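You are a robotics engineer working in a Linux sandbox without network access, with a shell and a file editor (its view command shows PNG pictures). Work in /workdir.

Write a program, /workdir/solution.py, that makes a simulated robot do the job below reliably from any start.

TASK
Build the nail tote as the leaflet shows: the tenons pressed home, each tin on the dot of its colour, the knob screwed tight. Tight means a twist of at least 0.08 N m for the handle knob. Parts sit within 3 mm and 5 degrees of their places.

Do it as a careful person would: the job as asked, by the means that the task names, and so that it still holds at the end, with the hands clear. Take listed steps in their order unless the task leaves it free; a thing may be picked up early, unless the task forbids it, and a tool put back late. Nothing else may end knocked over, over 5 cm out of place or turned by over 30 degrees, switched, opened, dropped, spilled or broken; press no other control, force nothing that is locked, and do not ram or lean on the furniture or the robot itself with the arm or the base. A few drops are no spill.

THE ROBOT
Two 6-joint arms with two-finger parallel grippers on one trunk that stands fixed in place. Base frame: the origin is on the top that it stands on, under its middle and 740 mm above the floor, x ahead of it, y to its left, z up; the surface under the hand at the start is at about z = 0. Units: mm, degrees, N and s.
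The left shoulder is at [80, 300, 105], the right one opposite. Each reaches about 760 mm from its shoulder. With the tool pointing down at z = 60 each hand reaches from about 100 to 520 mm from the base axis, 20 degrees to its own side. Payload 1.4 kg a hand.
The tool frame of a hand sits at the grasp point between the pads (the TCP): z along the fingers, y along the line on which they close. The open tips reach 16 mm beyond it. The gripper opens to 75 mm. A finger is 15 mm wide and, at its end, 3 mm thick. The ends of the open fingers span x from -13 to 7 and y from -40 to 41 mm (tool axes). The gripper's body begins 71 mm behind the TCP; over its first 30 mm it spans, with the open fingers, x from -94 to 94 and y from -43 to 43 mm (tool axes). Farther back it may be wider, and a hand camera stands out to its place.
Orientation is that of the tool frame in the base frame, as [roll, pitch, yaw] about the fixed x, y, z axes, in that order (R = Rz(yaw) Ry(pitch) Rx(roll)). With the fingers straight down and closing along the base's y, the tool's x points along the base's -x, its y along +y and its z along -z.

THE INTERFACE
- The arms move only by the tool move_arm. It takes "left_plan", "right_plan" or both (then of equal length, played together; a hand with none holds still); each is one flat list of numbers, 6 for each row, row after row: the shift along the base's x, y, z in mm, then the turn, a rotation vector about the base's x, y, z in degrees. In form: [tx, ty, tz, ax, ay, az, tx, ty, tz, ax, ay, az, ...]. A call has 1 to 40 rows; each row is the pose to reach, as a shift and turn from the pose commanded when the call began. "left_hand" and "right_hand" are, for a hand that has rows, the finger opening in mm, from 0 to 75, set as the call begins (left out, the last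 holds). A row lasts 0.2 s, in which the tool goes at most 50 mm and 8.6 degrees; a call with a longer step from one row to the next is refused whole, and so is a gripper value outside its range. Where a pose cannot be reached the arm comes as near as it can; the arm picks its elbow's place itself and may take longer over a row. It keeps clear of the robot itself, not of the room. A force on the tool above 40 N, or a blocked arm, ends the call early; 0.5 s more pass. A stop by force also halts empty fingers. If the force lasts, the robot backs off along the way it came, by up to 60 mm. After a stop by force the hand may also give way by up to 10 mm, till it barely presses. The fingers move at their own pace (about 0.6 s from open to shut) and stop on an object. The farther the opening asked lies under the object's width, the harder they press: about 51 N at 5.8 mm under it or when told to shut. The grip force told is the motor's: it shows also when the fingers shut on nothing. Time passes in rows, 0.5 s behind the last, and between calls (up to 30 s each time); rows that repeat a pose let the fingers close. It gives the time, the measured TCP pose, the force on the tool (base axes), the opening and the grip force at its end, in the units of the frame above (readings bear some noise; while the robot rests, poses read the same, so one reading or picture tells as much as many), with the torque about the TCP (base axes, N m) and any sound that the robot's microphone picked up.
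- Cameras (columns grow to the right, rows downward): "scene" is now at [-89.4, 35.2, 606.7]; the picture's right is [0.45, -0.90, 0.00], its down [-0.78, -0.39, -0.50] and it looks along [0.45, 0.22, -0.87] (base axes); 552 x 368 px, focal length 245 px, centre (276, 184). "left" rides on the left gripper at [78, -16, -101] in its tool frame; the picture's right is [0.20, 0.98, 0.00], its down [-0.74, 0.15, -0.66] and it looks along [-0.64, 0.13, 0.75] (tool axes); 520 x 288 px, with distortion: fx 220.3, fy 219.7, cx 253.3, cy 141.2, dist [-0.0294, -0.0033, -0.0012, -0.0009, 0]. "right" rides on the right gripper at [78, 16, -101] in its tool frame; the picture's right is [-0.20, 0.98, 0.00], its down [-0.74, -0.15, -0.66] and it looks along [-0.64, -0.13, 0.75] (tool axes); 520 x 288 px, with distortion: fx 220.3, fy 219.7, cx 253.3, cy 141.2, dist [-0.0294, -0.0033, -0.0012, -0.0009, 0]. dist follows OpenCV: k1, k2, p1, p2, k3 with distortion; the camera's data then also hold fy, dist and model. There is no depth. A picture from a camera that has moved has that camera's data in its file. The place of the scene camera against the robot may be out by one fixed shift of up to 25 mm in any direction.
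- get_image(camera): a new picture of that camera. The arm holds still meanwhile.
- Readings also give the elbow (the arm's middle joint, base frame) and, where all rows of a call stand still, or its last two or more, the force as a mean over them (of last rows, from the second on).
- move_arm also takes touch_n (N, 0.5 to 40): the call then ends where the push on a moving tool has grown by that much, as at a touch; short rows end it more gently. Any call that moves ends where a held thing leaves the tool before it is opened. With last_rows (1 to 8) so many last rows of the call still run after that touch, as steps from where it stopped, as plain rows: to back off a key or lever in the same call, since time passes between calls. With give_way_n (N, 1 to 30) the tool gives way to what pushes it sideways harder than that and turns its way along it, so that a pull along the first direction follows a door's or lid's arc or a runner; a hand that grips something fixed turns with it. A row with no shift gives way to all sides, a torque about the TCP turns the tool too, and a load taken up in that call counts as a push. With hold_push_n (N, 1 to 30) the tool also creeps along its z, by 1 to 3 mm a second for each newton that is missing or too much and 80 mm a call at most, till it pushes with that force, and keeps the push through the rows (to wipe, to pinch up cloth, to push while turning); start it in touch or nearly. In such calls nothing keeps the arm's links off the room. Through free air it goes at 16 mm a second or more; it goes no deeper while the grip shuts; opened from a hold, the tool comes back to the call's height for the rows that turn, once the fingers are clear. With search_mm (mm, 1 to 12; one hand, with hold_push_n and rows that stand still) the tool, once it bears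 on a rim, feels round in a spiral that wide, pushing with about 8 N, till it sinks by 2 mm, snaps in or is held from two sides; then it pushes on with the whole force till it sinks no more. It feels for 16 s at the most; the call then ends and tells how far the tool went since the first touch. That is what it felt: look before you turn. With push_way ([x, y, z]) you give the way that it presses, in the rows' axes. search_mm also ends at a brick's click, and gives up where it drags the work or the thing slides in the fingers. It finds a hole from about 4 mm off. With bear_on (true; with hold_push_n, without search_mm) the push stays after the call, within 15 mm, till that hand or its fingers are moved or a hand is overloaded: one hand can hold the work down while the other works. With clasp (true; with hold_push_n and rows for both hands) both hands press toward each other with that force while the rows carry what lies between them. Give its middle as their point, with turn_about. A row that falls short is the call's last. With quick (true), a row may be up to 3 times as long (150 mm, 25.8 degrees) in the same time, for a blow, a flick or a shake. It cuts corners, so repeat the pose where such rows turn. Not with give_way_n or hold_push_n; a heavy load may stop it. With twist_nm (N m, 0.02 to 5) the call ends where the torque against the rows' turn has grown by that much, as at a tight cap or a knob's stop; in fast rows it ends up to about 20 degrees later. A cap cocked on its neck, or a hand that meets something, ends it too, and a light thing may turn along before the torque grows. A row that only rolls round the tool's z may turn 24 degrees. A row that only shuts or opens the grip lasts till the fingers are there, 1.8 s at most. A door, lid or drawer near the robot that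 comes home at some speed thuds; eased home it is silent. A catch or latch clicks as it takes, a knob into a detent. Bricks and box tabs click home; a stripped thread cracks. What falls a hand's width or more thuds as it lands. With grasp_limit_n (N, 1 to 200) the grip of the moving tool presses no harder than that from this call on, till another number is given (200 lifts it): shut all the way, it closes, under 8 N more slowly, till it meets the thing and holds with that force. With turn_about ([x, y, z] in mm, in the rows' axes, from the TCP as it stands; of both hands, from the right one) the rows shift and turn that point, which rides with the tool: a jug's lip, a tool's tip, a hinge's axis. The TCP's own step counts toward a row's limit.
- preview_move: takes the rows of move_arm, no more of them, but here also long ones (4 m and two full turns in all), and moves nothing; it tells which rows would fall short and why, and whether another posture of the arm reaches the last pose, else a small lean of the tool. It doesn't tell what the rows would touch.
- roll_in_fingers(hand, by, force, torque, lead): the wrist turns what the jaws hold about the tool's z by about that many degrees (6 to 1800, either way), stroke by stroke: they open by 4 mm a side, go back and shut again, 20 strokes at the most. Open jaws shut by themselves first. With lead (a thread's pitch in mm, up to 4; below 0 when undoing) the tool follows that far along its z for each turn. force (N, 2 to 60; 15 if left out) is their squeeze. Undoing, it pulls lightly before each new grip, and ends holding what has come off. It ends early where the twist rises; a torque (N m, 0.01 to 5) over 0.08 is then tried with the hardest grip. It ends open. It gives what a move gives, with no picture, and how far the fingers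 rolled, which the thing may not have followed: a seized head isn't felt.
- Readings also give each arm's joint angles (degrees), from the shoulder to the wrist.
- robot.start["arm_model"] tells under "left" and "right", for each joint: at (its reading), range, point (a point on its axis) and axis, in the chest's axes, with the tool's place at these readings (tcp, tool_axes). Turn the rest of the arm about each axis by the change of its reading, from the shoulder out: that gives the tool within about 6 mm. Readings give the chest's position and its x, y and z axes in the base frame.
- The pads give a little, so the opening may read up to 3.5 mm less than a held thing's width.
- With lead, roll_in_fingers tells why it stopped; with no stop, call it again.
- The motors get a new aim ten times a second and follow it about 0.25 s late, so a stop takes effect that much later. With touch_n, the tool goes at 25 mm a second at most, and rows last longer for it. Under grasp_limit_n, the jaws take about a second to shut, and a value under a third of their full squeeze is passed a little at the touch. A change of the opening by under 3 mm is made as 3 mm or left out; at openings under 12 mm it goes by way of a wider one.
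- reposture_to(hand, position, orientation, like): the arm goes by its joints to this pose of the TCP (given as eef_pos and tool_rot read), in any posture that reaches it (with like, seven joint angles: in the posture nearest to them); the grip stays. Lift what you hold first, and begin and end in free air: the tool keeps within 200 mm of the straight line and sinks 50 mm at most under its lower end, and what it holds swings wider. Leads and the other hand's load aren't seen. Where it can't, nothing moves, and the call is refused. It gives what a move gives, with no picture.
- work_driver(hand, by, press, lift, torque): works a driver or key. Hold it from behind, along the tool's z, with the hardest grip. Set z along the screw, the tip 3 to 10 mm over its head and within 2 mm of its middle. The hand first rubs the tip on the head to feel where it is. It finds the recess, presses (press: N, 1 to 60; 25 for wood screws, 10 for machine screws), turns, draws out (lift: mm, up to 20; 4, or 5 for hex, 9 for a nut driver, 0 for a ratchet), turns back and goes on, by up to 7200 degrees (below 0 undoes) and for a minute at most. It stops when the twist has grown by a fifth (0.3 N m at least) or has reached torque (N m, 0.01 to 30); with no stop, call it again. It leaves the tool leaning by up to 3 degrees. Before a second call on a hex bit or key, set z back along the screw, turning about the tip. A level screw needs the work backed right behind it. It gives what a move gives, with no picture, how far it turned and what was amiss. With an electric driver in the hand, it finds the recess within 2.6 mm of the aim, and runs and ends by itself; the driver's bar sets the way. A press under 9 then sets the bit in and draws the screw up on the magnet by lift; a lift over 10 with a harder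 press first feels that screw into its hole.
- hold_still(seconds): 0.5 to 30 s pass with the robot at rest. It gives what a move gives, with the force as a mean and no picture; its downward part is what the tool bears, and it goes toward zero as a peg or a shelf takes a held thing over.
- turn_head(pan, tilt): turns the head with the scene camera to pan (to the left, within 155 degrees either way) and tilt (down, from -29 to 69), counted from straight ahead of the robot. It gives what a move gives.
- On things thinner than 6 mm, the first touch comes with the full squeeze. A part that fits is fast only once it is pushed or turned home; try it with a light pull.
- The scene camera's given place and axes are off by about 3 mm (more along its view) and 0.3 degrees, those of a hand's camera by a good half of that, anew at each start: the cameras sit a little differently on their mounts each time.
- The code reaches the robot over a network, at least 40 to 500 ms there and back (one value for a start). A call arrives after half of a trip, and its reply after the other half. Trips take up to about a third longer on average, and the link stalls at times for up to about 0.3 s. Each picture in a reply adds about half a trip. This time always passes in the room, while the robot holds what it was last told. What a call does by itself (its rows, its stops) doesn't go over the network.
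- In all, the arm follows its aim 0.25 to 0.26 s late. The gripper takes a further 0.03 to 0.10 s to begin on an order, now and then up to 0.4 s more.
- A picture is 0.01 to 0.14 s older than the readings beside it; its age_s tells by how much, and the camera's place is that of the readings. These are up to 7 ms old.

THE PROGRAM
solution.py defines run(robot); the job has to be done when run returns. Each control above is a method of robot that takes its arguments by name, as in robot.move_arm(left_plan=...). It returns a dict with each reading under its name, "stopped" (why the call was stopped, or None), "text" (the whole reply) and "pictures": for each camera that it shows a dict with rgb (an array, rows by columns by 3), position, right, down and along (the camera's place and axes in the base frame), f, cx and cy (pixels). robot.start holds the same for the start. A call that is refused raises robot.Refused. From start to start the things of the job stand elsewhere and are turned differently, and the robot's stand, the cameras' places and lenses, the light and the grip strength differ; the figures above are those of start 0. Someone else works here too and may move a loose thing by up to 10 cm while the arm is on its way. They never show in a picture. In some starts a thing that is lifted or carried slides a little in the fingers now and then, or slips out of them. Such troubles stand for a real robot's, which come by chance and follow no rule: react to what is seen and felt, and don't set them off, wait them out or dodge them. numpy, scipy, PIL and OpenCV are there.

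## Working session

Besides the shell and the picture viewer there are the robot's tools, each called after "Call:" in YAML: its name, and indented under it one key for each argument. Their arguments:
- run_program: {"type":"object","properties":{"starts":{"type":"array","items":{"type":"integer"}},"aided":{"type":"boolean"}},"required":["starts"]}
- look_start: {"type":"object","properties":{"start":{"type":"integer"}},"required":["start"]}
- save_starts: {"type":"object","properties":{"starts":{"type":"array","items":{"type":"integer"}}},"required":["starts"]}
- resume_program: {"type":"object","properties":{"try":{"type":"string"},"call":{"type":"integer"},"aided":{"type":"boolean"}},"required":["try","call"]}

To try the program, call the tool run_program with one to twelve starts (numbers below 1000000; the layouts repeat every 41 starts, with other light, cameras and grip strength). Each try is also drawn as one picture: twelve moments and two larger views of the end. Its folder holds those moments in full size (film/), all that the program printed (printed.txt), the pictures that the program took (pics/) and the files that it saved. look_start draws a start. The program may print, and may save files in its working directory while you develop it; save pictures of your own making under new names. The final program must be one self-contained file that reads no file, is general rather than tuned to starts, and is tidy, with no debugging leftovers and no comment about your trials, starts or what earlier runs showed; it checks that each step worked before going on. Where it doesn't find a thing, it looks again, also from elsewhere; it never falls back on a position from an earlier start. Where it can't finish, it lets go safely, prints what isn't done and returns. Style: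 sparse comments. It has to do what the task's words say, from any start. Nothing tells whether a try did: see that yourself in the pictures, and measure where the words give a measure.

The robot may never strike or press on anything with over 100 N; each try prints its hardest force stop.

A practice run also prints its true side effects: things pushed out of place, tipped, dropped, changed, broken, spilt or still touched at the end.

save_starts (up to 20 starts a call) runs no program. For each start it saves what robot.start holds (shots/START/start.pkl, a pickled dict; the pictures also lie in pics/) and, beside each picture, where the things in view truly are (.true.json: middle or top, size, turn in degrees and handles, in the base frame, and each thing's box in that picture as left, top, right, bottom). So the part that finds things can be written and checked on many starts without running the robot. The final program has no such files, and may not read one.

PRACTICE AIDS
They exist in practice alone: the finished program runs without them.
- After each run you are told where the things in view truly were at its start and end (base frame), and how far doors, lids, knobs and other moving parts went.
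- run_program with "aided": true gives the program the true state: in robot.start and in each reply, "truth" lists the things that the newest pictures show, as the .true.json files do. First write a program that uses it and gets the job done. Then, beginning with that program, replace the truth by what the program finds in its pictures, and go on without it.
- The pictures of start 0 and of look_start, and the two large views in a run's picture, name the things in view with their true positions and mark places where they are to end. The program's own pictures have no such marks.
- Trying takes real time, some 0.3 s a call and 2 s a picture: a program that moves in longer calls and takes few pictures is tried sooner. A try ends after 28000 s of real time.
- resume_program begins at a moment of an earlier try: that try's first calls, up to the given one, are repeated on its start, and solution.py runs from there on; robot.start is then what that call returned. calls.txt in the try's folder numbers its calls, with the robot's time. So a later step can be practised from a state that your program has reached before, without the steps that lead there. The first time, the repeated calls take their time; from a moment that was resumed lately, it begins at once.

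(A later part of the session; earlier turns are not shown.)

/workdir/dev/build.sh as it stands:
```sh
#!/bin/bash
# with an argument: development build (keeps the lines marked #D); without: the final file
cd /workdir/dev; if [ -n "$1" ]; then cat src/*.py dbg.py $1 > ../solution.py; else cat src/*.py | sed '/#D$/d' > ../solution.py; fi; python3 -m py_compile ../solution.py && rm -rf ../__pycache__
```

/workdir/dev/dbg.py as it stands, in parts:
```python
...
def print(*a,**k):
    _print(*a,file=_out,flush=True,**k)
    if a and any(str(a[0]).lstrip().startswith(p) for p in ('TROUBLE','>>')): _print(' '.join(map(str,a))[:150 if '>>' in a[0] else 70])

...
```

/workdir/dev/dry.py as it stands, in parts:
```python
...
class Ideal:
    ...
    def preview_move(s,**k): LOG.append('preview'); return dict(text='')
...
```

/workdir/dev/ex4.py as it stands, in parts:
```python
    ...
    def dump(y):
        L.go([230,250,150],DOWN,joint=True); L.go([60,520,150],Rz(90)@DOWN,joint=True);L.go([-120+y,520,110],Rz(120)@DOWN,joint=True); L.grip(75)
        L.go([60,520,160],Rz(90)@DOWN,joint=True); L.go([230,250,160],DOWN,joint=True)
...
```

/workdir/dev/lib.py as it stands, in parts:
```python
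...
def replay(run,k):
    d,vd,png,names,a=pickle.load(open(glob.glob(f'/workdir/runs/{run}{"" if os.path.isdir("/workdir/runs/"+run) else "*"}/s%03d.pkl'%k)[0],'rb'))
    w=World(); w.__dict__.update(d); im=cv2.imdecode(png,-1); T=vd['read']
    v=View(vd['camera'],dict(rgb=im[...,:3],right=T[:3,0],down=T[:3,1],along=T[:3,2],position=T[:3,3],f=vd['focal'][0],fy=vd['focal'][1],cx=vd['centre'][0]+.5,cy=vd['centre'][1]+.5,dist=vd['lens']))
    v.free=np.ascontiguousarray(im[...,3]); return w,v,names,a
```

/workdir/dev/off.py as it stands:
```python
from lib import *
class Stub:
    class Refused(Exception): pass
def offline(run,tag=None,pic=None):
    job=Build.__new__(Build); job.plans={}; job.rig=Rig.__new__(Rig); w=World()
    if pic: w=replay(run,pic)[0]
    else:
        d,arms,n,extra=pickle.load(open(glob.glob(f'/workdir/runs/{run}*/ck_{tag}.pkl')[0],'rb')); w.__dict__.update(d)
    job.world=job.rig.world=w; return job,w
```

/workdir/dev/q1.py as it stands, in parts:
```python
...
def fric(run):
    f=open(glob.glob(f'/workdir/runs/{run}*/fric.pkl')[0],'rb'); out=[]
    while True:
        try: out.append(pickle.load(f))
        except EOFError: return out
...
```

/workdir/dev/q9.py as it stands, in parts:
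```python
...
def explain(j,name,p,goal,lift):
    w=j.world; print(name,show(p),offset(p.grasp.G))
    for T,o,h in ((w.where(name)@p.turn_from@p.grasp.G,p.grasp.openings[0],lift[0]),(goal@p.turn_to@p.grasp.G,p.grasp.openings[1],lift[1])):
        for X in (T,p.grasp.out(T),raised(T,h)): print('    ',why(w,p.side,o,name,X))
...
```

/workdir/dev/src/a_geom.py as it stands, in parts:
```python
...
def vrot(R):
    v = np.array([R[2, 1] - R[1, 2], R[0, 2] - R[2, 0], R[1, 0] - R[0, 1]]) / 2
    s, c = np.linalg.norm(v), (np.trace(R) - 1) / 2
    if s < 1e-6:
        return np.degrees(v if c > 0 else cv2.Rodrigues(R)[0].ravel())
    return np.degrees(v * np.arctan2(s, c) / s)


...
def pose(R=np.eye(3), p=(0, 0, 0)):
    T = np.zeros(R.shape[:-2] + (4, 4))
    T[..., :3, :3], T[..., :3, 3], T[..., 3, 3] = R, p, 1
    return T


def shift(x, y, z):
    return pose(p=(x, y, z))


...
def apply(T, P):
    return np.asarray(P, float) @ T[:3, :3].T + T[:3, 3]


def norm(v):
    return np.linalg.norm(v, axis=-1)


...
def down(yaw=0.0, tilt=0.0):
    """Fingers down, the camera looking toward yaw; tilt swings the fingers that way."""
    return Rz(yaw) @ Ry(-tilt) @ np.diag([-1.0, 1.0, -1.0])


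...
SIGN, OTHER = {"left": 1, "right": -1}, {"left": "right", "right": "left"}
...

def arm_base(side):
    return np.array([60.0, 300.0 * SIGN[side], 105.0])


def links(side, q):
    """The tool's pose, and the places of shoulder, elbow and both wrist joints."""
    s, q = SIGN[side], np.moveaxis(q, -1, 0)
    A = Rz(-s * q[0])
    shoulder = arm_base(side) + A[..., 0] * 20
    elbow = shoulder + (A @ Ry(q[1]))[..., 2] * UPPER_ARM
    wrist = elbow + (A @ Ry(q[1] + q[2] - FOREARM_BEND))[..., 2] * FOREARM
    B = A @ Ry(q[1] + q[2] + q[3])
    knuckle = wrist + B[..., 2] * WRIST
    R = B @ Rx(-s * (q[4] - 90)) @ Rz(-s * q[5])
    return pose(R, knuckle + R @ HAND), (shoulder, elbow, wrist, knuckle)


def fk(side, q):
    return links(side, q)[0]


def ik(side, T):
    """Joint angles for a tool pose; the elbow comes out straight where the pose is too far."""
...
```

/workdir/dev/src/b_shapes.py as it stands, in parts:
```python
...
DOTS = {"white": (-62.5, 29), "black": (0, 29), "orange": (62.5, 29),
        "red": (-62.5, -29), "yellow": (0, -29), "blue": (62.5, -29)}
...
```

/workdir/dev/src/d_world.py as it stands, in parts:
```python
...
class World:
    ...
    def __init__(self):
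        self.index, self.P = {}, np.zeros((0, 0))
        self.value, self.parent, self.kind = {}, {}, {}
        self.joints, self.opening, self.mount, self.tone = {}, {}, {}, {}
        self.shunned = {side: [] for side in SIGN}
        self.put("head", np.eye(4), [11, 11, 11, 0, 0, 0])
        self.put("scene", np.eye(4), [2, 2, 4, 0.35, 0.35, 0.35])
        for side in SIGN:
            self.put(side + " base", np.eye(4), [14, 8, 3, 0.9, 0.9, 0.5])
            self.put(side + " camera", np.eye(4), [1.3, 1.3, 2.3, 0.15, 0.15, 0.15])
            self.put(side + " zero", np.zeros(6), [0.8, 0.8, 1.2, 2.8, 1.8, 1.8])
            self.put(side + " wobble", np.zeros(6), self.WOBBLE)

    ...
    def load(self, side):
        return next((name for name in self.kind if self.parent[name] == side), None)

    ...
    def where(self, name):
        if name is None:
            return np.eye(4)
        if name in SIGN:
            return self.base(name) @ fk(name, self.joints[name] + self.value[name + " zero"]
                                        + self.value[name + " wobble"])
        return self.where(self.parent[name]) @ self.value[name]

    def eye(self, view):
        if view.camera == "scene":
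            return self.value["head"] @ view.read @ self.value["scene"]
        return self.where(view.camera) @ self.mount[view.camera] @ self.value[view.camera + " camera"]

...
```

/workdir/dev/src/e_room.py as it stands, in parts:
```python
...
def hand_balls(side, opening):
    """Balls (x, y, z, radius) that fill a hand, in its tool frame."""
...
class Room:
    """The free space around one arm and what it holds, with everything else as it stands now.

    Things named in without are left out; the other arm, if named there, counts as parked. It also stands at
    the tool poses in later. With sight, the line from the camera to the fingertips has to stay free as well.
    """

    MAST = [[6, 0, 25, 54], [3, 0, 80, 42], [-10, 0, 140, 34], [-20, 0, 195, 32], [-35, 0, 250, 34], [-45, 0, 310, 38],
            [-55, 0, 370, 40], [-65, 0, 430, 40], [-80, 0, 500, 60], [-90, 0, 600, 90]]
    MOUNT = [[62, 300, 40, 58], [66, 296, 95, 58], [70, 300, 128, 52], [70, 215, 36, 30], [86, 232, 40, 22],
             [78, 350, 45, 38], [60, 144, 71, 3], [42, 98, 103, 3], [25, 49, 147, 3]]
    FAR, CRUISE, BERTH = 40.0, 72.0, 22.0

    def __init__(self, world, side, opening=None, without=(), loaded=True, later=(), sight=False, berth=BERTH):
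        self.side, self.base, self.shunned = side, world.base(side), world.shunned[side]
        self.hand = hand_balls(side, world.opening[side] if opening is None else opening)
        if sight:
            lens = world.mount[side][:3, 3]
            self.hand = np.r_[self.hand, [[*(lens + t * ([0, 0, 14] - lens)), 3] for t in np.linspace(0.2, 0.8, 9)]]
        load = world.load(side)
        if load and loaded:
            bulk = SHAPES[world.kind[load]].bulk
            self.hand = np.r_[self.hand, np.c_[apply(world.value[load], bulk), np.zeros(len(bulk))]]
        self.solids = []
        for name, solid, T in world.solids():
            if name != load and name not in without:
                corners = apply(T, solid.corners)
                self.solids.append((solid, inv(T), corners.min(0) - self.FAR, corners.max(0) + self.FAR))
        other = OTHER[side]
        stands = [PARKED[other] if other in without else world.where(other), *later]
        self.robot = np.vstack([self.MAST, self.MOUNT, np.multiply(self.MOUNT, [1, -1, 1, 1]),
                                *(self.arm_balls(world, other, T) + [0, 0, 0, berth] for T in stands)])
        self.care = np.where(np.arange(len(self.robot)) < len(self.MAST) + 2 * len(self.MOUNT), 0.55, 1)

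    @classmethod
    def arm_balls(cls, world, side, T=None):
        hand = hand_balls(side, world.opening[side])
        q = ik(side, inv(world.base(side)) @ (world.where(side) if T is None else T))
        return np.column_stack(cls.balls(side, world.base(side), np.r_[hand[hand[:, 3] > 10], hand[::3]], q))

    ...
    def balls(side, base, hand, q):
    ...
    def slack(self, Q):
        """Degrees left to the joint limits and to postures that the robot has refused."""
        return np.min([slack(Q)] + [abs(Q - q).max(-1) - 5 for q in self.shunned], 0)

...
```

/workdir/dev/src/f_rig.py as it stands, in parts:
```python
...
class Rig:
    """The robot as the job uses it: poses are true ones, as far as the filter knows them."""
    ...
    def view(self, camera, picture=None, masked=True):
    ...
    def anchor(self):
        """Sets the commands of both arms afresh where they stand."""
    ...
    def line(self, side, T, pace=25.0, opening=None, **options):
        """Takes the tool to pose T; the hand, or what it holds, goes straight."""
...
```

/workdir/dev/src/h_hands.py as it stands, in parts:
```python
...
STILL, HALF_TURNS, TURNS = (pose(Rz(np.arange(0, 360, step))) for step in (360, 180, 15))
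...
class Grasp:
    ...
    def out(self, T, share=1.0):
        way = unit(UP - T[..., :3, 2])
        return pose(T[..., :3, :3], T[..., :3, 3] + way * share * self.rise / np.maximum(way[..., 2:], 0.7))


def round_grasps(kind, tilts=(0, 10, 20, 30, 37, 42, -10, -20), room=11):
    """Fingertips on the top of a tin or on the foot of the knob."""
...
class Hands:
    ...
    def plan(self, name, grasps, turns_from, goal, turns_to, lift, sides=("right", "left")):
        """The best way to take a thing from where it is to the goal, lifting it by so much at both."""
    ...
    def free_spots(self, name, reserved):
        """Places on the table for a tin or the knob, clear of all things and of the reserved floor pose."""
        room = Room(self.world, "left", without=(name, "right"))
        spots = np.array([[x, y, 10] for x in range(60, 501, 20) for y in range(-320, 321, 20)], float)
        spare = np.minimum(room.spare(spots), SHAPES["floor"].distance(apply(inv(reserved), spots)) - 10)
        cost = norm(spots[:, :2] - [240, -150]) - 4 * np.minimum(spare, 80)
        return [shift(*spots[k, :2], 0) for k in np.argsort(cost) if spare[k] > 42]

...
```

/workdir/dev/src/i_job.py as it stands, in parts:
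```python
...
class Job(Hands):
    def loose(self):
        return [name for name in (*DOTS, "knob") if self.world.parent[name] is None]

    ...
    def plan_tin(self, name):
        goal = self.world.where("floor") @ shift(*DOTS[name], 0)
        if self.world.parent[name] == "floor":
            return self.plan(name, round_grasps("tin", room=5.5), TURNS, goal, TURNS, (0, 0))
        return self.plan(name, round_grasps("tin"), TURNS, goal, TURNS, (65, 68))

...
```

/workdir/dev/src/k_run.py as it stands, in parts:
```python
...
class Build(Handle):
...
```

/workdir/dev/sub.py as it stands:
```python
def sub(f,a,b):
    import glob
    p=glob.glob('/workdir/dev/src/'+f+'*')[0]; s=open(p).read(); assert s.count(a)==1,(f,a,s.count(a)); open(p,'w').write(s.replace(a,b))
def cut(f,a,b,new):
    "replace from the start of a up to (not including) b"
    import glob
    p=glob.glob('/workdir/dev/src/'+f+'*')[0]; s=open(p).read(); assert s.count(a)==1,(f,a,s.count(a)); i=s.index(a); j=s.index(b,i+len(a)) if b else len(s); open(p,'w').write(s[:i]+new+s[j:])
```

View /tmp/a.png

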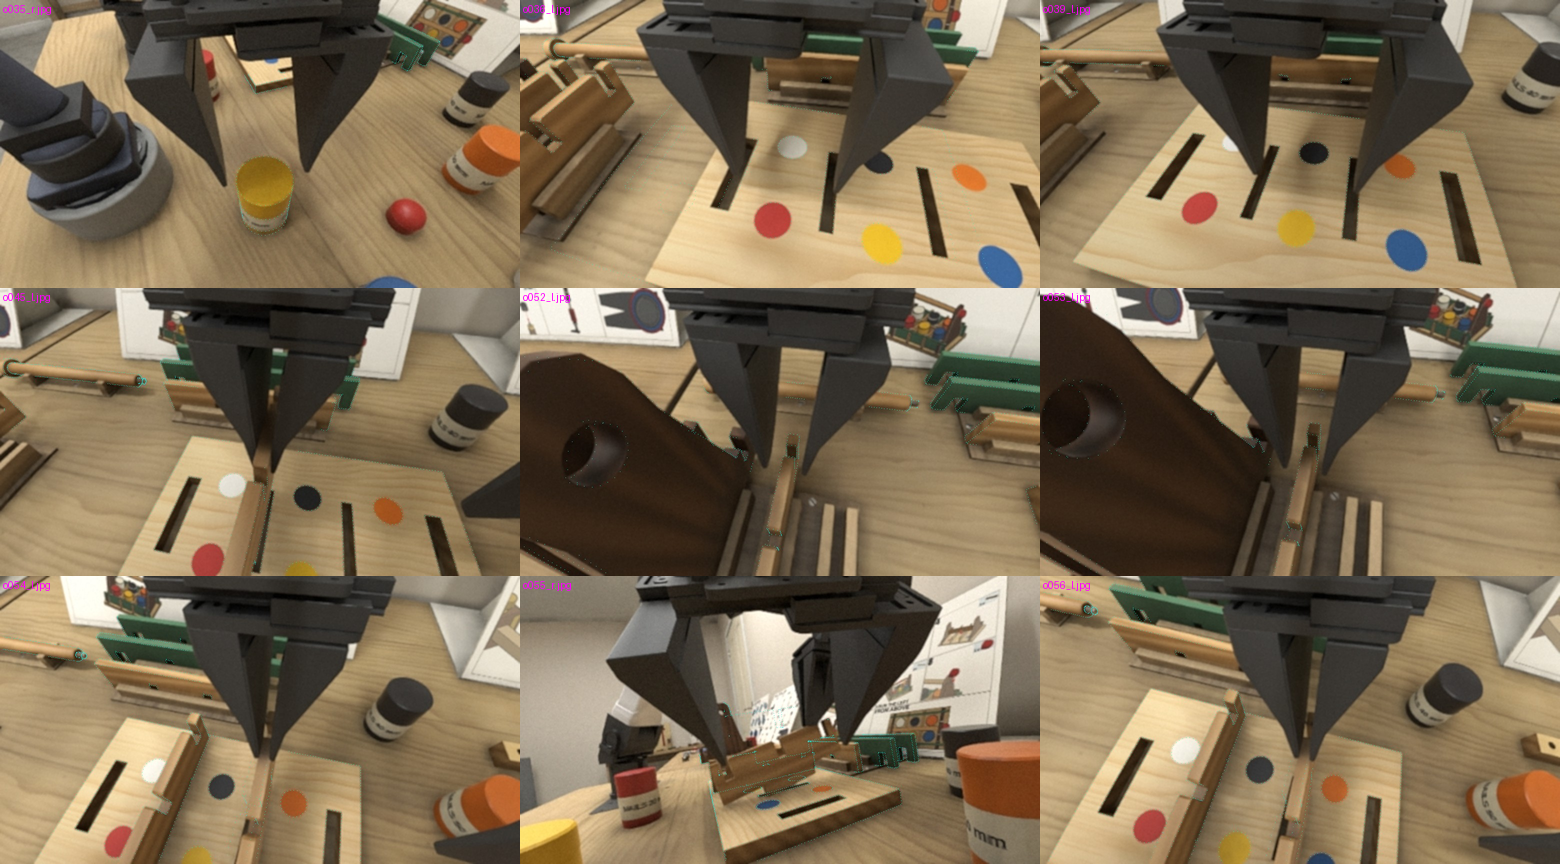

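```bash
cd /workdir/dev; cat q8.py q9.py; awk '/== CK knob/{p=1} p' ../runs/047_start15/log.txt | grep -v "^  see" | cut -c1-260 | head -14
```

```text
from off import *
import sys
class R: pass
def layout(n,built=True):
    r=R(); r.start=pickle.load(open(f'../shots/{n}/start.pkl','rb')); j=Build(r); w=j.world
    for s in SIGN: j.rig.view(s,r.start['pictures'][s],False)
    tr={t['name']:t for f in glob.glob(f'../shots/{n}/pics/*.true.json') for t in json.load(open(f))['things']}
    s=[1]*6
    for k,t in tr.items():
        c=np.array(t['centre'])
        if k=='tote floor': w.put('floor',pose(Rz(t['yaw']),c+[0,0,7]),s,kind='floor')
        elif k=='long divider':
            w.put('racks',shift(c[0],c[1],0),s)
            for m,T in RACKED.items(): w.put(m,T,s,'racks',m.split()[0])
        elif k.endswith('nail tin'): w.put(k.split()[0],pose(p=c-[0,0,29]),s,kind='tin')
        elif k=='handle knob': w.put('knob',pose(p=c-[0,0,11]),s,kind='knob')
    for k in DOTS:
        if k not in w.kind: w.put(k,shift(250,-200,0),s,kind='tin')
    if built:
        place=j.work_place()
        for k in j.in_the_way(place): w.value[k]=j.free_spots(k,place)[0]
        w.value['floor']=place
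    return j,w
def show(p): return '%s%4.1f/%2.0f'%(p.side and p.side[0],p.ease,np.degrees(np.arccos(-p.grasp.G[2,2])) if p.grasp else 0)
if __name__=='__main__':
  for n in map(int,sys.argv[1:]):
    j,w=layout(n); out='%2d K%s F%s'%(n,w.value['racks'][:2,3],w.value['floor'][:2,3]); t0=time.time()
    for k in SEATS:
        p=j.plan_panel(k); out+=' '+show(p) if p.ease<7 else ''; w.put(k,SEATS[k],[1]*6,'floor')
    out+=' |'
    for k in DOTS:
        out+=' '+k[:3]+' '+show(j.plan_tin(k)); w.put(k,shift(*DOTS[k],0),[1]*6,'floor')
    p=j.plan("rod", rod_grasps((-36, 180), (-25, 180)), LEANS, w.where("floor") @ shift(ROD_HALFWAY, 0, ROD_Z), LEANS, (40, 0), ("left",))
    print(out,'| rod',show(p),'knob',show(j.plan_knob()),'%.0fs'%(time.time()-t0))
from q8 import *
def why(w,side,opening,name,T,sight=True):
    room=Room(w,side,opening,(name,OTHER[side]),False,sight=sight); q=room.joints(T)
    P,r=room.balls(side,room.base,room.hand,q); gain=np.ones(len(r)); gain[:len(room.hand)]=np.interp(room.hand[:,2],[-55,-10,10],[1,3,4])
    out=[]
    for n,s,F in w.solids():
        if n==name: continue
        g=(s.distance(apply(inv(F),P))-r)*gain; k=g.argmin(); out.append((g[k],n,k, room.hand[k] if k<len(room.hand) else 'limb%d'%(k-len(room.hand))))
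    out.sort(key=lambda o:o[0]); h=((P[:,2]-r)*gain)
    return 'slack %.1f robot %.1f table %.1f '%(room.slack(q),room.apart(P,r),2*h.min())+' '.join('%s %.1f %s'%(n,g,b) for g,n,k,b in out[:2])
def explain(j,name,p,goal,lift):
    w=j.world; print(name,show(p),offset(p.grasp.G))
    for T,o,h in ((w.where(name)@p.turn_from@p.grasp.G,p.grasp.openings[0],lift[0]),(goal@p.turn_to@p.grasp.G,p.grasp.openings[1],lift[1])):
        for X in (T,p.grasp.out(T),raised(T,h)): print('    ',why(w,p.side,o,name,X))
if __name__=='__main__':
  for n in map(int,sys.argv[1:]):
    j,w=layout(n)
    for k in SEATS:
        p=j.plan_panel(k); kind=w.kind[k]
        if p.score<3: explain(j,k,p,raised(w.where('floor')@SEATS[k],LOWEST[kind]),(30,MOUTH[kind]+12-LOWEST[kind]))
        w.put(k,SEATS[k],[1]*6,'floor')
    for k in DOTS:
        p=j.plan_tin(k)
        if p.score<5: explain(j,k,p,w.where('floor')@shift(*DOTS[k],0),(65,68))
        w.put(k,shift(*DOTS[k],0),[1]*6,'floor')
    goal=w.where("floor") @ shift(ROD_HALFWAY, 0, ROD_Z)
    p=j.plan("rod", rod_grasps((-36, 180), (-25, 180)), LEANS, goal, LEANS, (40, 0), ("left",)); explain(j,'rod',p,goal,(40,0))
== CK knob call 646 pic 183 t 972.1
  !! t=977  ["left hand : row 19 (row 19: the arm would meet the robot's body; short by 14.0 mm and 3.0 degrees)"]
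  TROUBLE the left arm cannot stand there 183 [('fit_knob', 1928), ('start_knob', 1935), ('make_handy', 1514), ('move_aside', 1506)]
  !! t=1003  ["left hand : row 16 (row 16: the arm would meet the robot's body; short by 4.0 mm and 2.0 degrees)"]
  TROUBLE the left arm cannot stand there 184 [('fit_knob', 1928), ('start_knob', 1935), ('make_handy', 1514), ('move_aside', 1506)]
  !! t=1024  ["left hand : row 14 (row 14: the arm would meet the robot's body; short by 11.0 mm and 3.0 degrees)"]
  !! preview left hand would fall short: row 4, 5, 6 (row 4: the arm would meet the robot's body; short by 4.0 mm and 1.0 degrees; no clear posture reaches the last pose from here)
  TROUBLE the left arm would meet the robot 185 [('fit_knob', 1928), ('start_knob', 1935), ('make_handy', 1514), ('move_aside', 1506)]
  !! t=1045  ["left hand : row 16 (row 16: the arm would meet the robot's body; short by 8.0 mm and 3.0 degrees)"]
  !! t=1047  ["left hand : row 1 (row 1: the arm would meet the robot's body; short by 5.0 mm and 2.0 degrees)"]
  TROUBLE the left arm fell short 186 [('fit_knob', 1928), ('start_knob', 1935), ('make_handy', 1514), ('move_aside', 1506)]
  !! t=1069  ["left hand : row 16 (row 16: the arm would meet the robot's body; short by 9.0 mm and 4.0 degrees)"]
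  !! preview left hand would fall short: row 6, 7, 8, 9 (row 6: the arm would meet the robot's body; short by 5.0 mm and 2.0 degrees; no clear posture reaches the last pose from here)
  TROUBLE the left arm would meet the robot 187 [('fit_knob', 1928), ('start_knob', 1935), ('make_handy', 1514), ('move_aside', 1506)]
```

```bash
cd /workdir/dev; cat ex21.py; ls ../runs/044*/ | head; cat > q19.py <<'E'
from lib import *
import sys
def loadck(run,tag):
    d,arms,calls,extra=pickle.load(open(glob.glob(f'/workdir/runs/{run}/ck_{tag}.pkl')[0],'rb'))
    class R: start=pickle.load(open('/workdir/shots/0/start.pkl','rb'))
    j=Build(R); j.world.__dict__.update(d)
    for s in arms: j.rig.arms[s].__dict__.update(arms[s])
    return j,j.world
def sends(run):
    f=open(f'/workdir/runs/{run}/fric.pkl','rb'); out=[]
    while True:
        try: out.append(pickle.load(f))
        except EOFError: return out
E
cat > /tmp/x.py <<'E'
from q19 import *
from q9 import explain,show,why
j,w=loadck('047_start15','knob')
for spot in j.free_spots('knob',w.where('floor'))[:6:3]:
    p=j.plan('knob', round_grasps('knob', (0, 15, 30, 42, 50, 58, -15, -30)), TURNS, spot, TURNS, (65, 65)); explain(j,'knob',p,spot,(65,65))
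    T=w.where('knob')@p.turn_from@p.grasp.G; print(T[:3], ik('left',T))
j,w=loadck('047_start11','redtin'); p=j.plan_tin('red'); explain(j,'red',p,w.where('floor')@shift(*DOTS['red'],0),(65,68))
print([(k,w.where(k)[:2,3]) for k in j.loose()])
E
cp /tmp/x.py x.py; python3 x.py; grep -n "" ../runs/047_start15/calls.txt | sed -n '647,652p' | cut -c1-300
```

```text
def sample_q(side, rnd, near):
    s = SIGN[side]
    while True:
        p = [rnd.uniform(-20, 170), s * rnd.uniform(-150, 330), rnd.uniform(10, 200)] if near else [rnd.uniform(150, 330), s * rnd.uniform(-50, 330), rnd.uniform(20, 250)]
        R = down(rnd.uniform(-180, 180), rnd.uniform(-20, 50)) @ Rz(rnd.choice([0, rnd.uniform(-180, 180)]))
        q = ik(side, pose(R, p))
        if slack(q) > 2: return q
@guarded
def run(robot):
    rnd = np.random.default_rng(int(abs(robot.start['left_eef_pos'][2]) * 10)); out = []
    rig = Rig(robot)
    for s in SIGN: rig.anchor(s)
    t0 = time.time()
    def rows(side, Q):
        S = rig.arms[side].command
        return [float(v) for q in Q for T in [fk(side, q)] for v in np.r_[T[:3, 3] - S[:3, 3], vrot(T[:3, :3] @ S[:3, :3].T)]]
    body = np.r_[Room.MAST, [[*arm_base(s)[:2], z, 58] for s in SIGN for z in (20, 70, 120)]]
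    while time.time() - t0 < 200 and len(out) < 600:
        mover = rnd.choice(['left', 'right']); still = OTHER[mover]
        def g(q):
            A, ra = Room.balls(mover, np.eye(4), hand_balls(mover, 75), q)
            return np.delete(norm(A[:, None] - body[:, :3]) - ra[:, None] - body[:, 3], [-11, -12, -13], 0).min()
        q1 = sample_q(mover, rnd, True)
        if g(q1) > rnd.choice([-25, -25, 10, 40]): continue
        q0 = sample_q(mover, rnd, False)
        if g(q0) < 50: continue
        t = np.linspace(0, 1, 21); G = np.array([g(q0 + (q1 - q0) * k) for k in t])
        b = np.argmax(G < -25) or 20; a = np.flatnonzero(G[:b] > 50)[-1]
        Q = q0 + (q1 - q0) * np.linspace(t[max(a - 2, 0)], t[b], 39)[:, None]
        if slack(Q).min() < 1: continue
        Q = np.r_[Q[:1], Q]
        try: r = robot.preview_move(**{mover + '_plan': rows(mover, Q), still + '_plan': rows(still, [ik(still, PARKED[still])] * 40)})
        except robot.Refused as e: print('ref', str(e)[:100]); continue
        out.append((mover, None, Q, r['text']))
        pickle.dump(out, open('prev.pkl', 'wb'))
    print('>>', len(out), time.time() - t0)
../runs/044_start0/:
calls.txt
film
film.png
fric.pkl
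log.txt
pics
printed.txt
solution.py

knob l13.8/15 [   0.88    0.     20.4     0.   -165.      0.  ]
     slack 15.9 robot 19.6 table 22.9 red 123.4 [  80.  -16. -104.   20.] rod 132.1 [  80.  -16. -104.   20.]
     slack 16.4 robot 25.4 table 158.0 red 136.2 [  80.  -16. -104.   20.] rod 136.7 [  80.  -16. -104.   20.]
     slack 11.4 robot 32.9 table 234.2 rod 140.0 [  80.  -16. -104.   20.] end 2 143.2 [  80.  -16. -104.   20.]
     slack 15.1 robot 38.9 table 22.9 side 2 70.9 [-46.35 -30.23 -53.    11.73] floor 81.3 [-66.92 -30.23 -53.    11.73]
     slack 15.5 robot 52.3 table 158.0 side 2 79.0 [-43. -35. -71.   8.] rod 80.6 [  0. -35. -93.   8.]
     slack 11.4 robot 51.9 table 234.2 rod 76.4 [  0. -35. -71.   8.] end 1 89.1 [  0. -35. -71.   8.]
[[  0.97   0.     0.26   8.64]
 [ -0.    -1.     0.   183.6 ]
 [  0.26  -0.    -0.97  20.4 ]] [139.59  -9.93 143.03  58.44  99.66 -39.43]
knob l13.2/15 [   0.88    0.     20.4     0.   -165.      0.  ]
     slack 15.9 robot 19.6 table 22.9 red 123.4 [  80.  -16. -104.   20.] rod 132.1 [  80.  -16. -104.   20.]
     slack 16.4 robot 25.4 table 158.0 red 136.2 [  80.  -16. -104.   20.] rod 136.7 [  80.  -16. -104.   20.]
     slack 11.4 robot 32.9 table 234.2 rod 140.0 [  80.  -16. -104.   20.] end 2 143.2 [  80.  -16. -104.   20.]
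     slack 13.6 robot 30.6 table 22.9 other kit 83.2 [ -5.23  30.23 -53.    11.73] side 2 87.8 [-43. -35. -71.   8.]
     slack 11.3 robot 39.6 table 158.0 side 2 93.4 [-43. -35. -71.   8.] rod 96.6 [  0. -35. -93.   8.]
     slack 5.4 robot 43.0 table 234.2 rod 92.4 [  0. -35. -71.   8.] side 2 107.3 [-46.35 -30.23 -53.    11.73]
[[  0.97   0.     0.26   8.64]
 [ -0.    -1.     0.   183.6 ]
 [  0.26  -0.    -0.97  20.4 ]] [139.59  -9.93 143.03  58.44  99.66 -39.43]
red r-2.8/10 [   0.09    0.     60.56    0.   -170.      0.  ]
     slack 14.7 robot 5.5 table 194.7 yellow 102.1 [ -5.23  42.73 -53.    11.73] knob 107.5 [ -5.23  42.73 -53.    11.73]
     slack 9.9 robot 7.6 table 260.0 yellow 114.6 [ -5.23  42.73 -53.    11.73] other kit 127.1 [-86. -37. -71.   8.]
     slack 1.6 robot 5.1 table 336.3 yellow 134.6 [ -5.23  42.73 -53.    11.73] knob 154.2 [ -5.23  42.73 -53.    11.73]
     slack 0.2 robot 79.5 table 225.1 end 2 -9.4 [  2.12 -28.88 -15.     4.38] cross 1 14.0 [-7.39 26.11 14.5   1.61]
     slack 0.4 robot 85.8 table 290.4 end 2 -2.8 [  4.47 -26.52   9.     2.02] side 2 75.3 [-46.35  36.23 -53.    11.73]
     slack 0.1 robot 86.3 table 373.1 end 2 8.9 [  4.89 -26.11  14.5    1.61] side 2 107.7 [-46.35  36.23 -53.    11.73]
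[('red', array([ 151.68, -302.24])), ('yellow', array([ 272.66, -178.92])), ('blue', array([ 496.17, -278.47])), ('knob', array([ 177.8 , -181.73]))]
647:647 976.8 s move_arm
648:648 977.7 s reposture_to
649:649 978.5 s reposture_to
650:650 982.6 s move_arm
651:651 988.3 s move_arm
652:652 991.9 s move_arm
```

View /workdir/runs/047_start15/film.png

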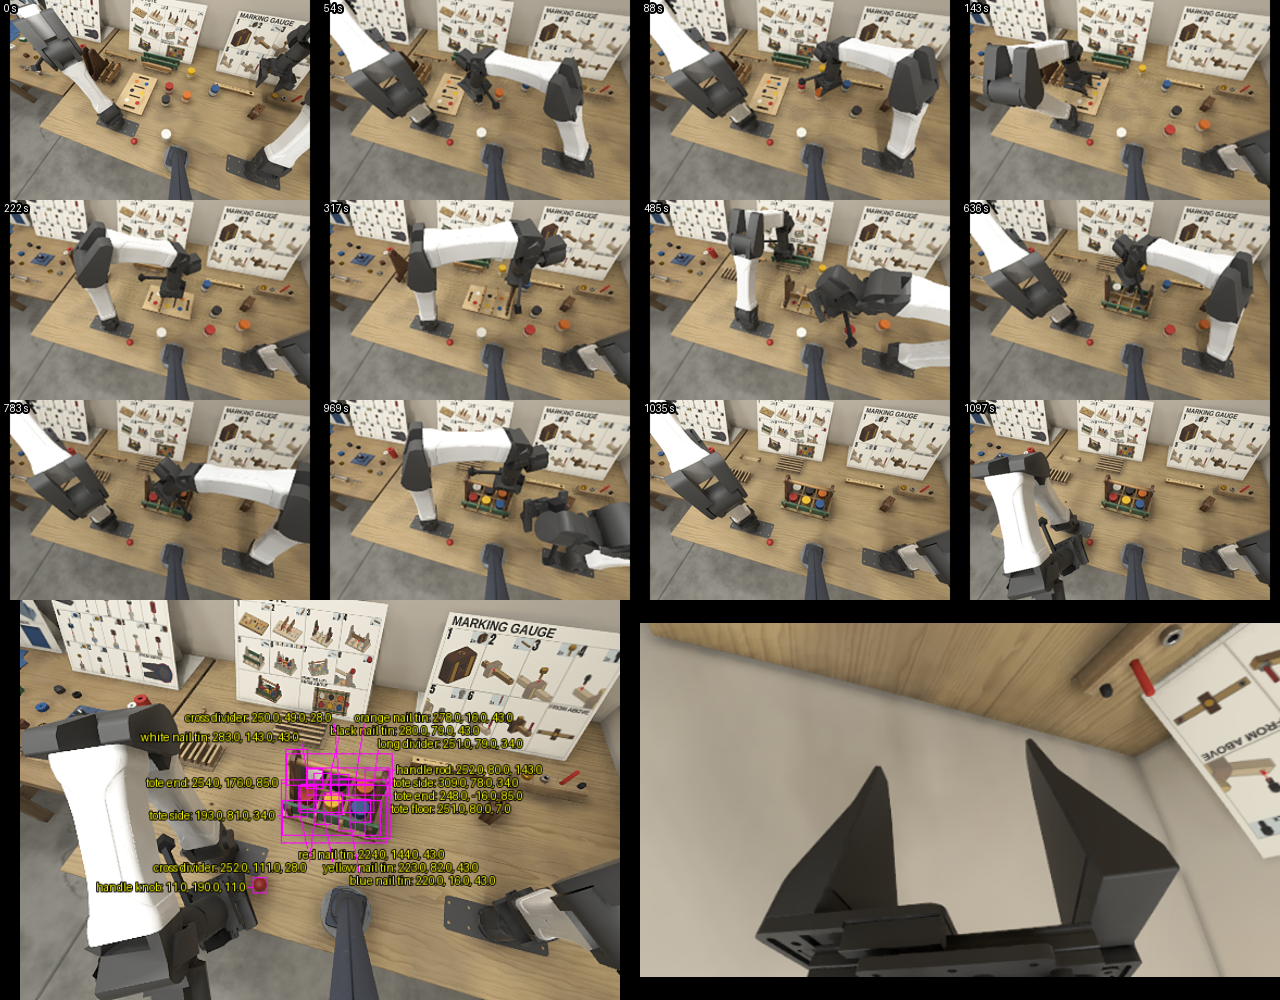

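```bash
cd /workdir/dev; cat > x.py <<'E'
from q19 import *
import re
w,v,n,a=replay('047_start15',188)
def info(side,q):
    hand=hand_balls(side,50); P,r=Room.balls(side,np.eye(4),hand,q); B=np.vstack([Room.MAST,Room.MOUNT,np.multiply(Room.MOUNT,[1,-1,1,1])])
    d=norm(P[:,None]-B[:,:3])-B[:,3]-r[:,None]; i,j=np.unravel_index(d.argmin(),d.shape)
    T,(sh,el,wr,kn)=links(side,q); U=sh+(el-sh)*np.linspace(0,1,12)[:,None]; e=norm(P[:len(hand),None]-U)-r[:len(hand),None]; k,l=np.unravel_index(e.argmin(),e.shape)
    return 'q %s tcp %s body %.0f %s~%s | upper axis %.0f %s at %.1f'%(q.round(),T[:3,3].round(),d.min(),hand[i].round() if i<len(hand) else 'limb%d'%(i-len(hand)),B[j],e.min(),hand[k].round(),l/11)
for q in w.shunned['left']: print(info('left',q))
for run in glob.glob('../runs/04[67]*'):
    k=max(int(f[-7:-4]) for f in glob.glob(run+'/s*.pkl')); w,v,n,a=replay(os.path.basename(run),k)
    if 'start15' not in run:
        for s in SIGN:
            for q in w.shunned[s][:2]: print(run[-11:],s,info(s,q))
E
python3 x.py; grep -h "!! preview\|make way" ../runs/047*/log.txt | cut -c1-140 | head -20
```

```text
q [138. -18. 135.  73.  98. -39.] tcp [ 12. 189.  76.] body 26 [  5. -27.  14.   2.]~[ 70 215  36  30] | upper axis 69 [ -3. -34. -39.   9.] at 0.0
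q [134. -14. 135.  70.  94. -30.] tcp [  5. 195.  59.] body 22 [  80.  -16. -104.   20.]~[ 70 300 128  52] | upper axis 57 [  80.  -16. -104.   20.] at 0.3
q [101. -37. 139.  72.  76. -72.] tcp [ 35. 178.  80.] body 15 [ 4. 28.  2.  3.]~[ 60 144  71   3] | upper axis 60 [ -5. -37. -53.  12.] at 0.0
q [108. -39. 144.  68.  72. -72.] tcp [ 11. 186.  61.] body 15 [ -5. -37. -53.  12.]~[ 66 296  95  58] | upper axis 53 [ -5. -37. -53.  12.] at 0.0
q [137. -24. 136.  75.  96. -51.] tcp [ 17. 191.  78.] body 20 [  5. -27.  14.   2.]~[ 70 215  36  30] | upper axis 61 [ -3. -34. -39.   9.] at 0.0
q [137. -24. 136.  75.  96. -51.] tcp [ 16. 191.  78.] body 20 [  5. -27.  14.   2.]~[ 70 215  36  30] | upper axis 61 [ -3. -34. -39.   9.] at 0.0
q [141. -29. 139.  73. 103. -55.] tcp [ 25. 179.  83.] body 14 [  5. -27.  14.   2.]~[ 70 215  36  30] | upper axis 61 [ -5. -37. -53.  12.] at 0.0
q [151. -35. 145.  69.  99. -61.] tcp [  1. 194.  63.] body 13 [ -5. -37. -53.  12.]~[ 66 296  95  58] | upper axis 51 [ -5. -37. -53.  12.] at 0.0
047_start13 right q [ 86.  21.  74.  45. 130.  42.] tcp [178. 174. 202.] body 56 limb3~[-55   0 370  40] | upper axis 278 [ -44.    0. -145.   31.] at 1.0
/046_start0 left q [ 58. -10. 133.  71.  86.  27.] tcp [ 95. 187.  60.] body 2 [ 5. 27. 14.  2.]~[ 86 232  40  22] | upper axis 83 [ -0.  32. -26.   7.] at 0.0
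/046_start0 left q [ 58. -13. 133.  71.  83.  31.] tcp [ 89. 178.  68.] body 0 [ 5. 27. 14.  2.]~[ 70 215  36  30] | upper axis 81 [ -3.  34. -39.   9.] at 0.0
/046_start0 right q [ 89.  -9. 130.  71.  97. -31.] tcp [ 104. -166.   68.] body 4 [-29.  29. -15.   4.]~[  60 -144   71    3] | upper axis 73 [  80.   16. -104.   20.] at 0.3
/046_start5 right q [  0. -35. 135.  74.  99.  47.] tcp [ 175. -293.   93.] body 16 [ -5. -37. -53.  12.]~[  70 -300  128   52] | upper axis 65 [ -3. -34. -39.   9.] at 0.0
046_start20 left q [ 67. -33. 132.  63.  58. -53.] tcp [ 75. 117. 117.] body 20 [ -7. -27.  14.   2.]~[ 42  98 103   3] | upper axis 82 [  80.  -16. -104.   20.] at 0.0
046_start20 left q [ 71. -29. 128.  65.  67. -53.] tcp [ 90. 116. 120.] body 26 [ -7. -27.  14.   2.]~[ 42  98 103   3] | upper axis 103 [  80.  -16. -104.   20.] at 0.1
046_start20 right q [ 77. -51. 136.  49. 102. -66.] tcp [ 178. -118.  183.] body 84 limb1~[  70 -300  128   52] | upper axis 149 [  0.  35. -93.   8.] at 0.0
  !! preview left hand would fall short: row 4, 5, 6 (row 4: the arm would meet the robot's body; short by 4.0 mm and 1.0 degrees; no clear 
  !! preview left hand would fall short: row 6, 7, 8, 9 (row 6: the arm would meet the robot's body; short by 5.0 mm and 2.0 degrees; no cle
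  !! preview left hand would fall short: row 2, 3, 4, 5, 6, 7, 8, 9, 10 (row 2: the arm would meet the robot's body; short by 3.0 mm and 4.0
```

```bash
cd /workdir/dev; python3 - <<'E'
from sub import *
sub('e_','''        self.robot = np.vstack([self.MAST, self.MOUNT, np.multiply(self.MOUNT, [1, -1, 1, 1]),
                                *(self.arm_balls(world, other, T) + [0, 0, 0, berth] for T in stands)])
        self.care = np.where(np.arange(len(self.robot)) < len(self.MAST) + 2 * len(self.MOUNT), 0.55, 1)
''','''        self.robot = np.vstack([np.c_[apply(self.base, BODY[:, :3]), world.body[side]],
                                *(self.arm_balls(world, other, T) + [0, 0, 0, berth] for T in stands)])
        self.care = np.where(np.arange(len(self.robot)) < len(BODY), 0.45, 1)
''')
cut('e_','    MAST = [[6','    FAR, CRUISE','')
sub('a_','''def links(side, q):''','''def links(side, q):''')
sub('a_','''

def arm_base(side):''','''# Balls (x, y, z, radius) that fill the mast and the mounts of both arms.
MAST = [[6, 0, 25, 54], [3, 0, 80, 42], [-10, 0, 140, 34], [-20, 0, 195, 32], [-35, 0, 250, 34], [-45, 0, 310, 38],
        [-55, 0, 370, 40], [-65, 0, 430, 40], [-80, 0, 500, 60], [-90, 0, 600, 90]]
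MOUNT = [[62, 300, 40, 58], [66, 296, 95, 58], [70, 300, 128, 52], [70, 215, 36, 30], [86, 232, 40, 22],
         [78, 350, 45, 38], [60, 144, 71, 3], [42, 98, 103, 3], [25, 49, 147, 3]]
BODY = np.vstack([MAST, MOUNT, np.multiply(MOUNT, [1, -1, 1, 1])]).astype(float)


def arm_base(side):''')
sub('d_','''        self.shunned = {side: [] for side in SIGN}
''','''        self.shunned, self.body = {side: [] for side in SIGN}, {side: BODY[:, 3].copy() for side in SIGN}
''')
E
cat > x.py <<'E'
from q19 import *
from q9 import explain,show,why
j,w=loadck('047_start15','knob')
spot=j.free_spots('knob',w.where('floor'))[0]
for sides in (('right',),('left',)):
    p=j.plan('knob', round_grasps('knob', (0, 15, 30, 42, 50, 58, -15, -30)), TURNS, spot, TURNS, (65, 65),sides); explain(j,'knob',p,spot,(65,65))
    T=w.where('knob')@p.turn_from@p.grasp.G; print(T[:3], ik(sides[0],T))
j,w=loadck('047_start11','redtin'); spot=j.free_spots('red',w.where('floor'))[0]
p=j.plan('red', round_grasps('tin', (0, 15, 30, 42, 50, 58, -15, -30)), TURNS, spot, TURNS, (65, 65)); explain(j,'red',p,spot,(65,65))
E
python3 x.py; python3 - <<'E'
import json,glob,numpy as np
for n in range(30):
    tr={t['name']:t for f in glob.glob(f'/workdir/shots/{n}/pics/*.true.json') for t in json.load(open(f))['things']}
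    o=[(k.split()[0 if 'tin' in k else 1],[int(x) for x in t['centre'][:2]]) for k,t in tr.items() if ('tin' in k or 'handle knob' in k) and (t['centre'][0]<90 or np.hypot(t['centre'][0]-60,abs(t['centre'][1])-300)<135)]
    if o: print(n,o)
E
```

```text
knob r-0.5/15 [ -3.78   0.    19.62   0.   165.     0.  ]
     slack 11.1 robot -20.7 table 21.9 cross 1 64.3 [  80.   16. -104.   20.] red 80.2 [  80.   16. -104.   20.]
     slack 8.5 robot -34.6 table 184.9 cross 1 74.6 [  80.   16. -104.   20.] red 83.8 [  80.   16. -104.   20.]
     slack 0.8 robot -65.9 table 254.9 cross 1 97.4 [  80.   16. -104.   20.] red 100.4 [  80.   16. -104.   20.]
     slack 27.7 robot 38.3 table 21.9 rod 43.6 [-86.  35. -93.   8.] end 1 55.1 [-86.  35. -71.   8.]
     slack 27.0 robot 39.7 table 184.9 rod 40.8 [-86.  35. -71.   8.] end 1 58.0 [-86.  35. -71.   8.]
     slack 27.8 robot 50.2 table 254.9 rod 50.2 [-66.92  30.23 -53.    11.73] end 1 55.7 [-86.  35. -71.   8.]
[[  0.84  -0.5   -0.22  12.8 ]
 [ -0.48  -0.87   0.13 181.71]
 [ -0.26  -0.    -0.97  19.62]] [ 95.56  49.42  57.21  64.51  77.85 -53.5 ]
knob l 9.0/15 [   0.88    0.     20.4     0.   -165.      0.  ]
     slack 15.9 robot 12.3 table 22.9 red 123.4 [  80.  -16. -104.   20.] rod 132.1 [  80.  -16. -104.   20.]
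     slack 16.4 robot 20.2 table 158.0 red 136.2 [  80.  -16. -104.   20.] rod 136.7 [  80.  -16. -104.   20.]
     slack 11.4 robot 28.6 table 234.2 rod 140.0 [  80.  -16. -104.   20.] end 2 143.2 [  80.  -16. -104.   20.]
     slack 15.1 robot 46.5 table 22.9 side 2 70.9 [-46.35 -30.23 -53.    11.73] floor 81.3 [-66.92 -30.23 -53.    11.73]
     slack 15.5 robot 53.1 table 158.0 side 2 79.0 [-43. -35. -71.   8.] rod 80.6 [  0. -35. -93.   8.]
     slack 11.4 robot 51.9 table 234.2 rod 76.4 [  0. -35. -71.   8.] end 1 89.1 [  0. -35. -71.   8.]
[[  0.97   0.     0.26   8.64]
 [ -0.    -1.     0.   183.6 ]
 [  0.26  -0.    -0.97  20.4 ]] [139.59  -9.93 143.03  58.44  99.66 -39.43]
red r 4.2/ 0 [ -1.5   0.   59.5   0.  180.    0. ]
     slack 9.5 robot 9.5 table 219.4 yellow 101.6 [ -5.23  42.73 -53.    11.73] knob 103.1 [ -5.23  42.73 -53.    11.73]
     slack 9.6 robot 10.4 table 284.8 yellow 114.1 [ -5.23  42.73 -53.    11.73] knob 124.5 [ -5.23  42.73 -53.    11.73]
     slack 4.3 robot 13.5 table 361.0 yellow 134.5 [ -5.23  42.73 -53.    11.73] knob 151.7 [ -5.23  42.73 -53.    11.73]
     slack 24.8 robot 39.1 table 219.5 yellow 60.4 [-25.79  36.23 -53.    11.73] knob 98.5 [ -5.23  36.23 -53.    11.73]
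     slack 19.1 robot 52.3 table 284.8 yellow 81.5 [-25.79  36.23 -53.    11.73] knob 120.9 [ -5.23  36.23 -53.    11.73]
     slack 11.1 robot 74.1 table 361.0 yellow 109.4 [-25.79  36.23 -53.    11.73] knob 148.9 [ -5.23  36.23 -53.    11.73]
0 [('red', [83, 18]), ('black', [86, -154])]
1 [('black', [89, 41])]
2 [('red', [87, 1])]
3 [('orange', [171, -226])]
5 [('black', [177, -294]), ('orange', [72, -110])]
6 [('white', [37, 127])]
7 [('orange', [64, 97])]
10 [('white', [65, 86])]
11 [('red', [165, -297])]
13 [('yellow', [189, -277])]
14 [('red', [75, 108])]
15 [('white', [74, 66]), ('knob', [11, 190])]
17 [('yellow', [84, -62]), ('white', [101, -181])]
19 [('yellow', [12, -95])]
20 [('black', [55, 111]), ('orange', [4, -119])]
22 [('red', [172, -235])]
23 [('yellow', [89, 155])]
25 [('yellow', [160, 348]), ('knob', [38, 172])]
27 [('black', [76, 107])]
28 [('orange', [153, -266]), ('knob', [79, -80])]
29 [('black', [87, -158]), ('orange', [84, 78])]
```

```bash
cd /workdir/dev; cat > ex22.py <<'E'
@guarded
def run(robot):
    rig = Rig(robot); out=[]; rig.anchor()
    for s in SIGN: rig.view(s, robot.start['pictures'][s], False)
    for s in SIGN:
        rig.line(s, shift(-100,0,110)@rig.world.where(s), opening=50)
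    def rows(side, Ts):
        S = rig.arms[side].command
        return [float(v) for T in Ts for v in np.r_[T[:3, 3] - S[:3, 3], vrot(T[:3, :3] @ S[:3, :3].T)]]
    odd=int(robot.start['truth'][0]['centre'][0])%2
    for side in ('left','right'):
      for x in range(-20,141,20):
        for y in range(60,241,20):
            opts=[]
            for yaw in range(0,360,15):
              for tilt in (0,15,30,45):
                Ts=[pose(down(yaw,tilt),[x,y,z]) for z in np.linspace(170,20,38)]
                Q=ik(side,np.array(Ts))
                if slack(Q).min()>2: opts.append((yaw,tilt,Ts,Q))
            if not opts: continue
            for k in np.random.permutation(len(opts))[:3 if side=='left' else 1]:
                yaw,tilt,Ts,Q=opts[k]
                q=Q[0].copy(); q[0]=np.clip(q[0],-40,40); q[1:4]=[0,100,70]
                try: r=robot.preview_move(**{side+'_plan':rows(side,[fk(side,q),Ts[0]]+Ts)})
                except robot.Refused as e: print('ref',str(e)[:100]); continue
                out.append((side,x,y,yaw,tilt,Q,r['text']))
    pickle.dump(out,open('prev.pkl','wb')); print('>>',len(out))
E
./build.sh ex22.py
```

```text
(no output)
```

Call:
run_program:
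  starts: [15]
  aided: true

```text
start 15: the program ran to its end; ended at 69 s after 311 calls; force stops 0; side effects: none; picture: runs/048_start15/film.png
truly, at the start (base frame, mm): tote floor middle [250.0, 284.0, 7.0], turned 0.0 degrees; long divider middle [435.0, 240.0, 24.0], turned -90.0 degrees; tote side middle [475.0, 240.0, 24.0], turned -90.0 degrees; tote side middle [515.0, 240.0, 24.0], turned -90.0 degrees; red nail tin middle [316.0, 128.0, 29.0], turned -157.0 degrees; yellow nail tin middle [452.0, 45.0, 29.0], turned 73.0 degrees; blue nail tin middle [378.0, -95.0, 29.0], turned -174.0 degrees; white nail tin middle [74.0, 66.0, 29.0], turned 57.0 degrees; black nail tin middle [237.0, 120.0, 29.0], turned 49.0 degrees; orange nail tin middle [292.0, 31.0, 29.0], turned -64.0 degrees; handle rod middle [459.0, 490.0, 22.0], turned 0.0 degrees; cross divider middle [310.0, 447.0, 30.0], turned -90.0 degrees; cross divider middle [310.0, 489.0, 30.0], turned -90.0 degrees; tote end middle [310.0, 531.0, 87.0], turned -90.0 degrees; tote end middle [310.0, 573.0, 87.0], turned -90.0 degrees; handle knob middle [11.0, 190.0, 11.0], turned -61.0 degrees
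truly, at the end (base frame, mm): tote floor middle [250.0, 284.0, 7.0], turned 0.0 degrees; long divider middle [435.0, 240.0, 24.0], turned -90.0 degrees; tote side middle [475.0, 240.0, 24.0], turned -90.0 degrees; tote side middle [515.0, 240.0, 24.0], turned -90.0 degrees; red nail tin middle [316.0, 128.0, 29.0], turned -157.0 degrees; yellow nail tin middle [452.0, 45.0, 29.0], turned 73.0 degrees; blue nail tin middle [378.0, -95.0, 29.0], turned -174.0 degrees; white nail tin middle [74.0, 66.0, 29.0], turned 57.0 degrees; black nail tin middle [237.0, 120.0, 29.0], turned 49.0 degrees; orange nail tin middle [292.0, 31.0, 29.0], turned -64.0 degrees; handle rod middle [459.0, 490.0, 22.0], turned 0.0 degrees; cross divider middle [310.0, 447.0, 30.0], turned -90.0 degrees; cross divider middle [310.0, 489.0, 30.0], turned -90.0 degrees; tote end middle [310.0, 531.0, 87.0], turned -90.0 degrees; tote end middle [310.0, 573.0, 87.0], turned -90.0 degrees; handle knob middle [11.0, 190.0, 11.0], turned -61.0 degrees
>> 307
```

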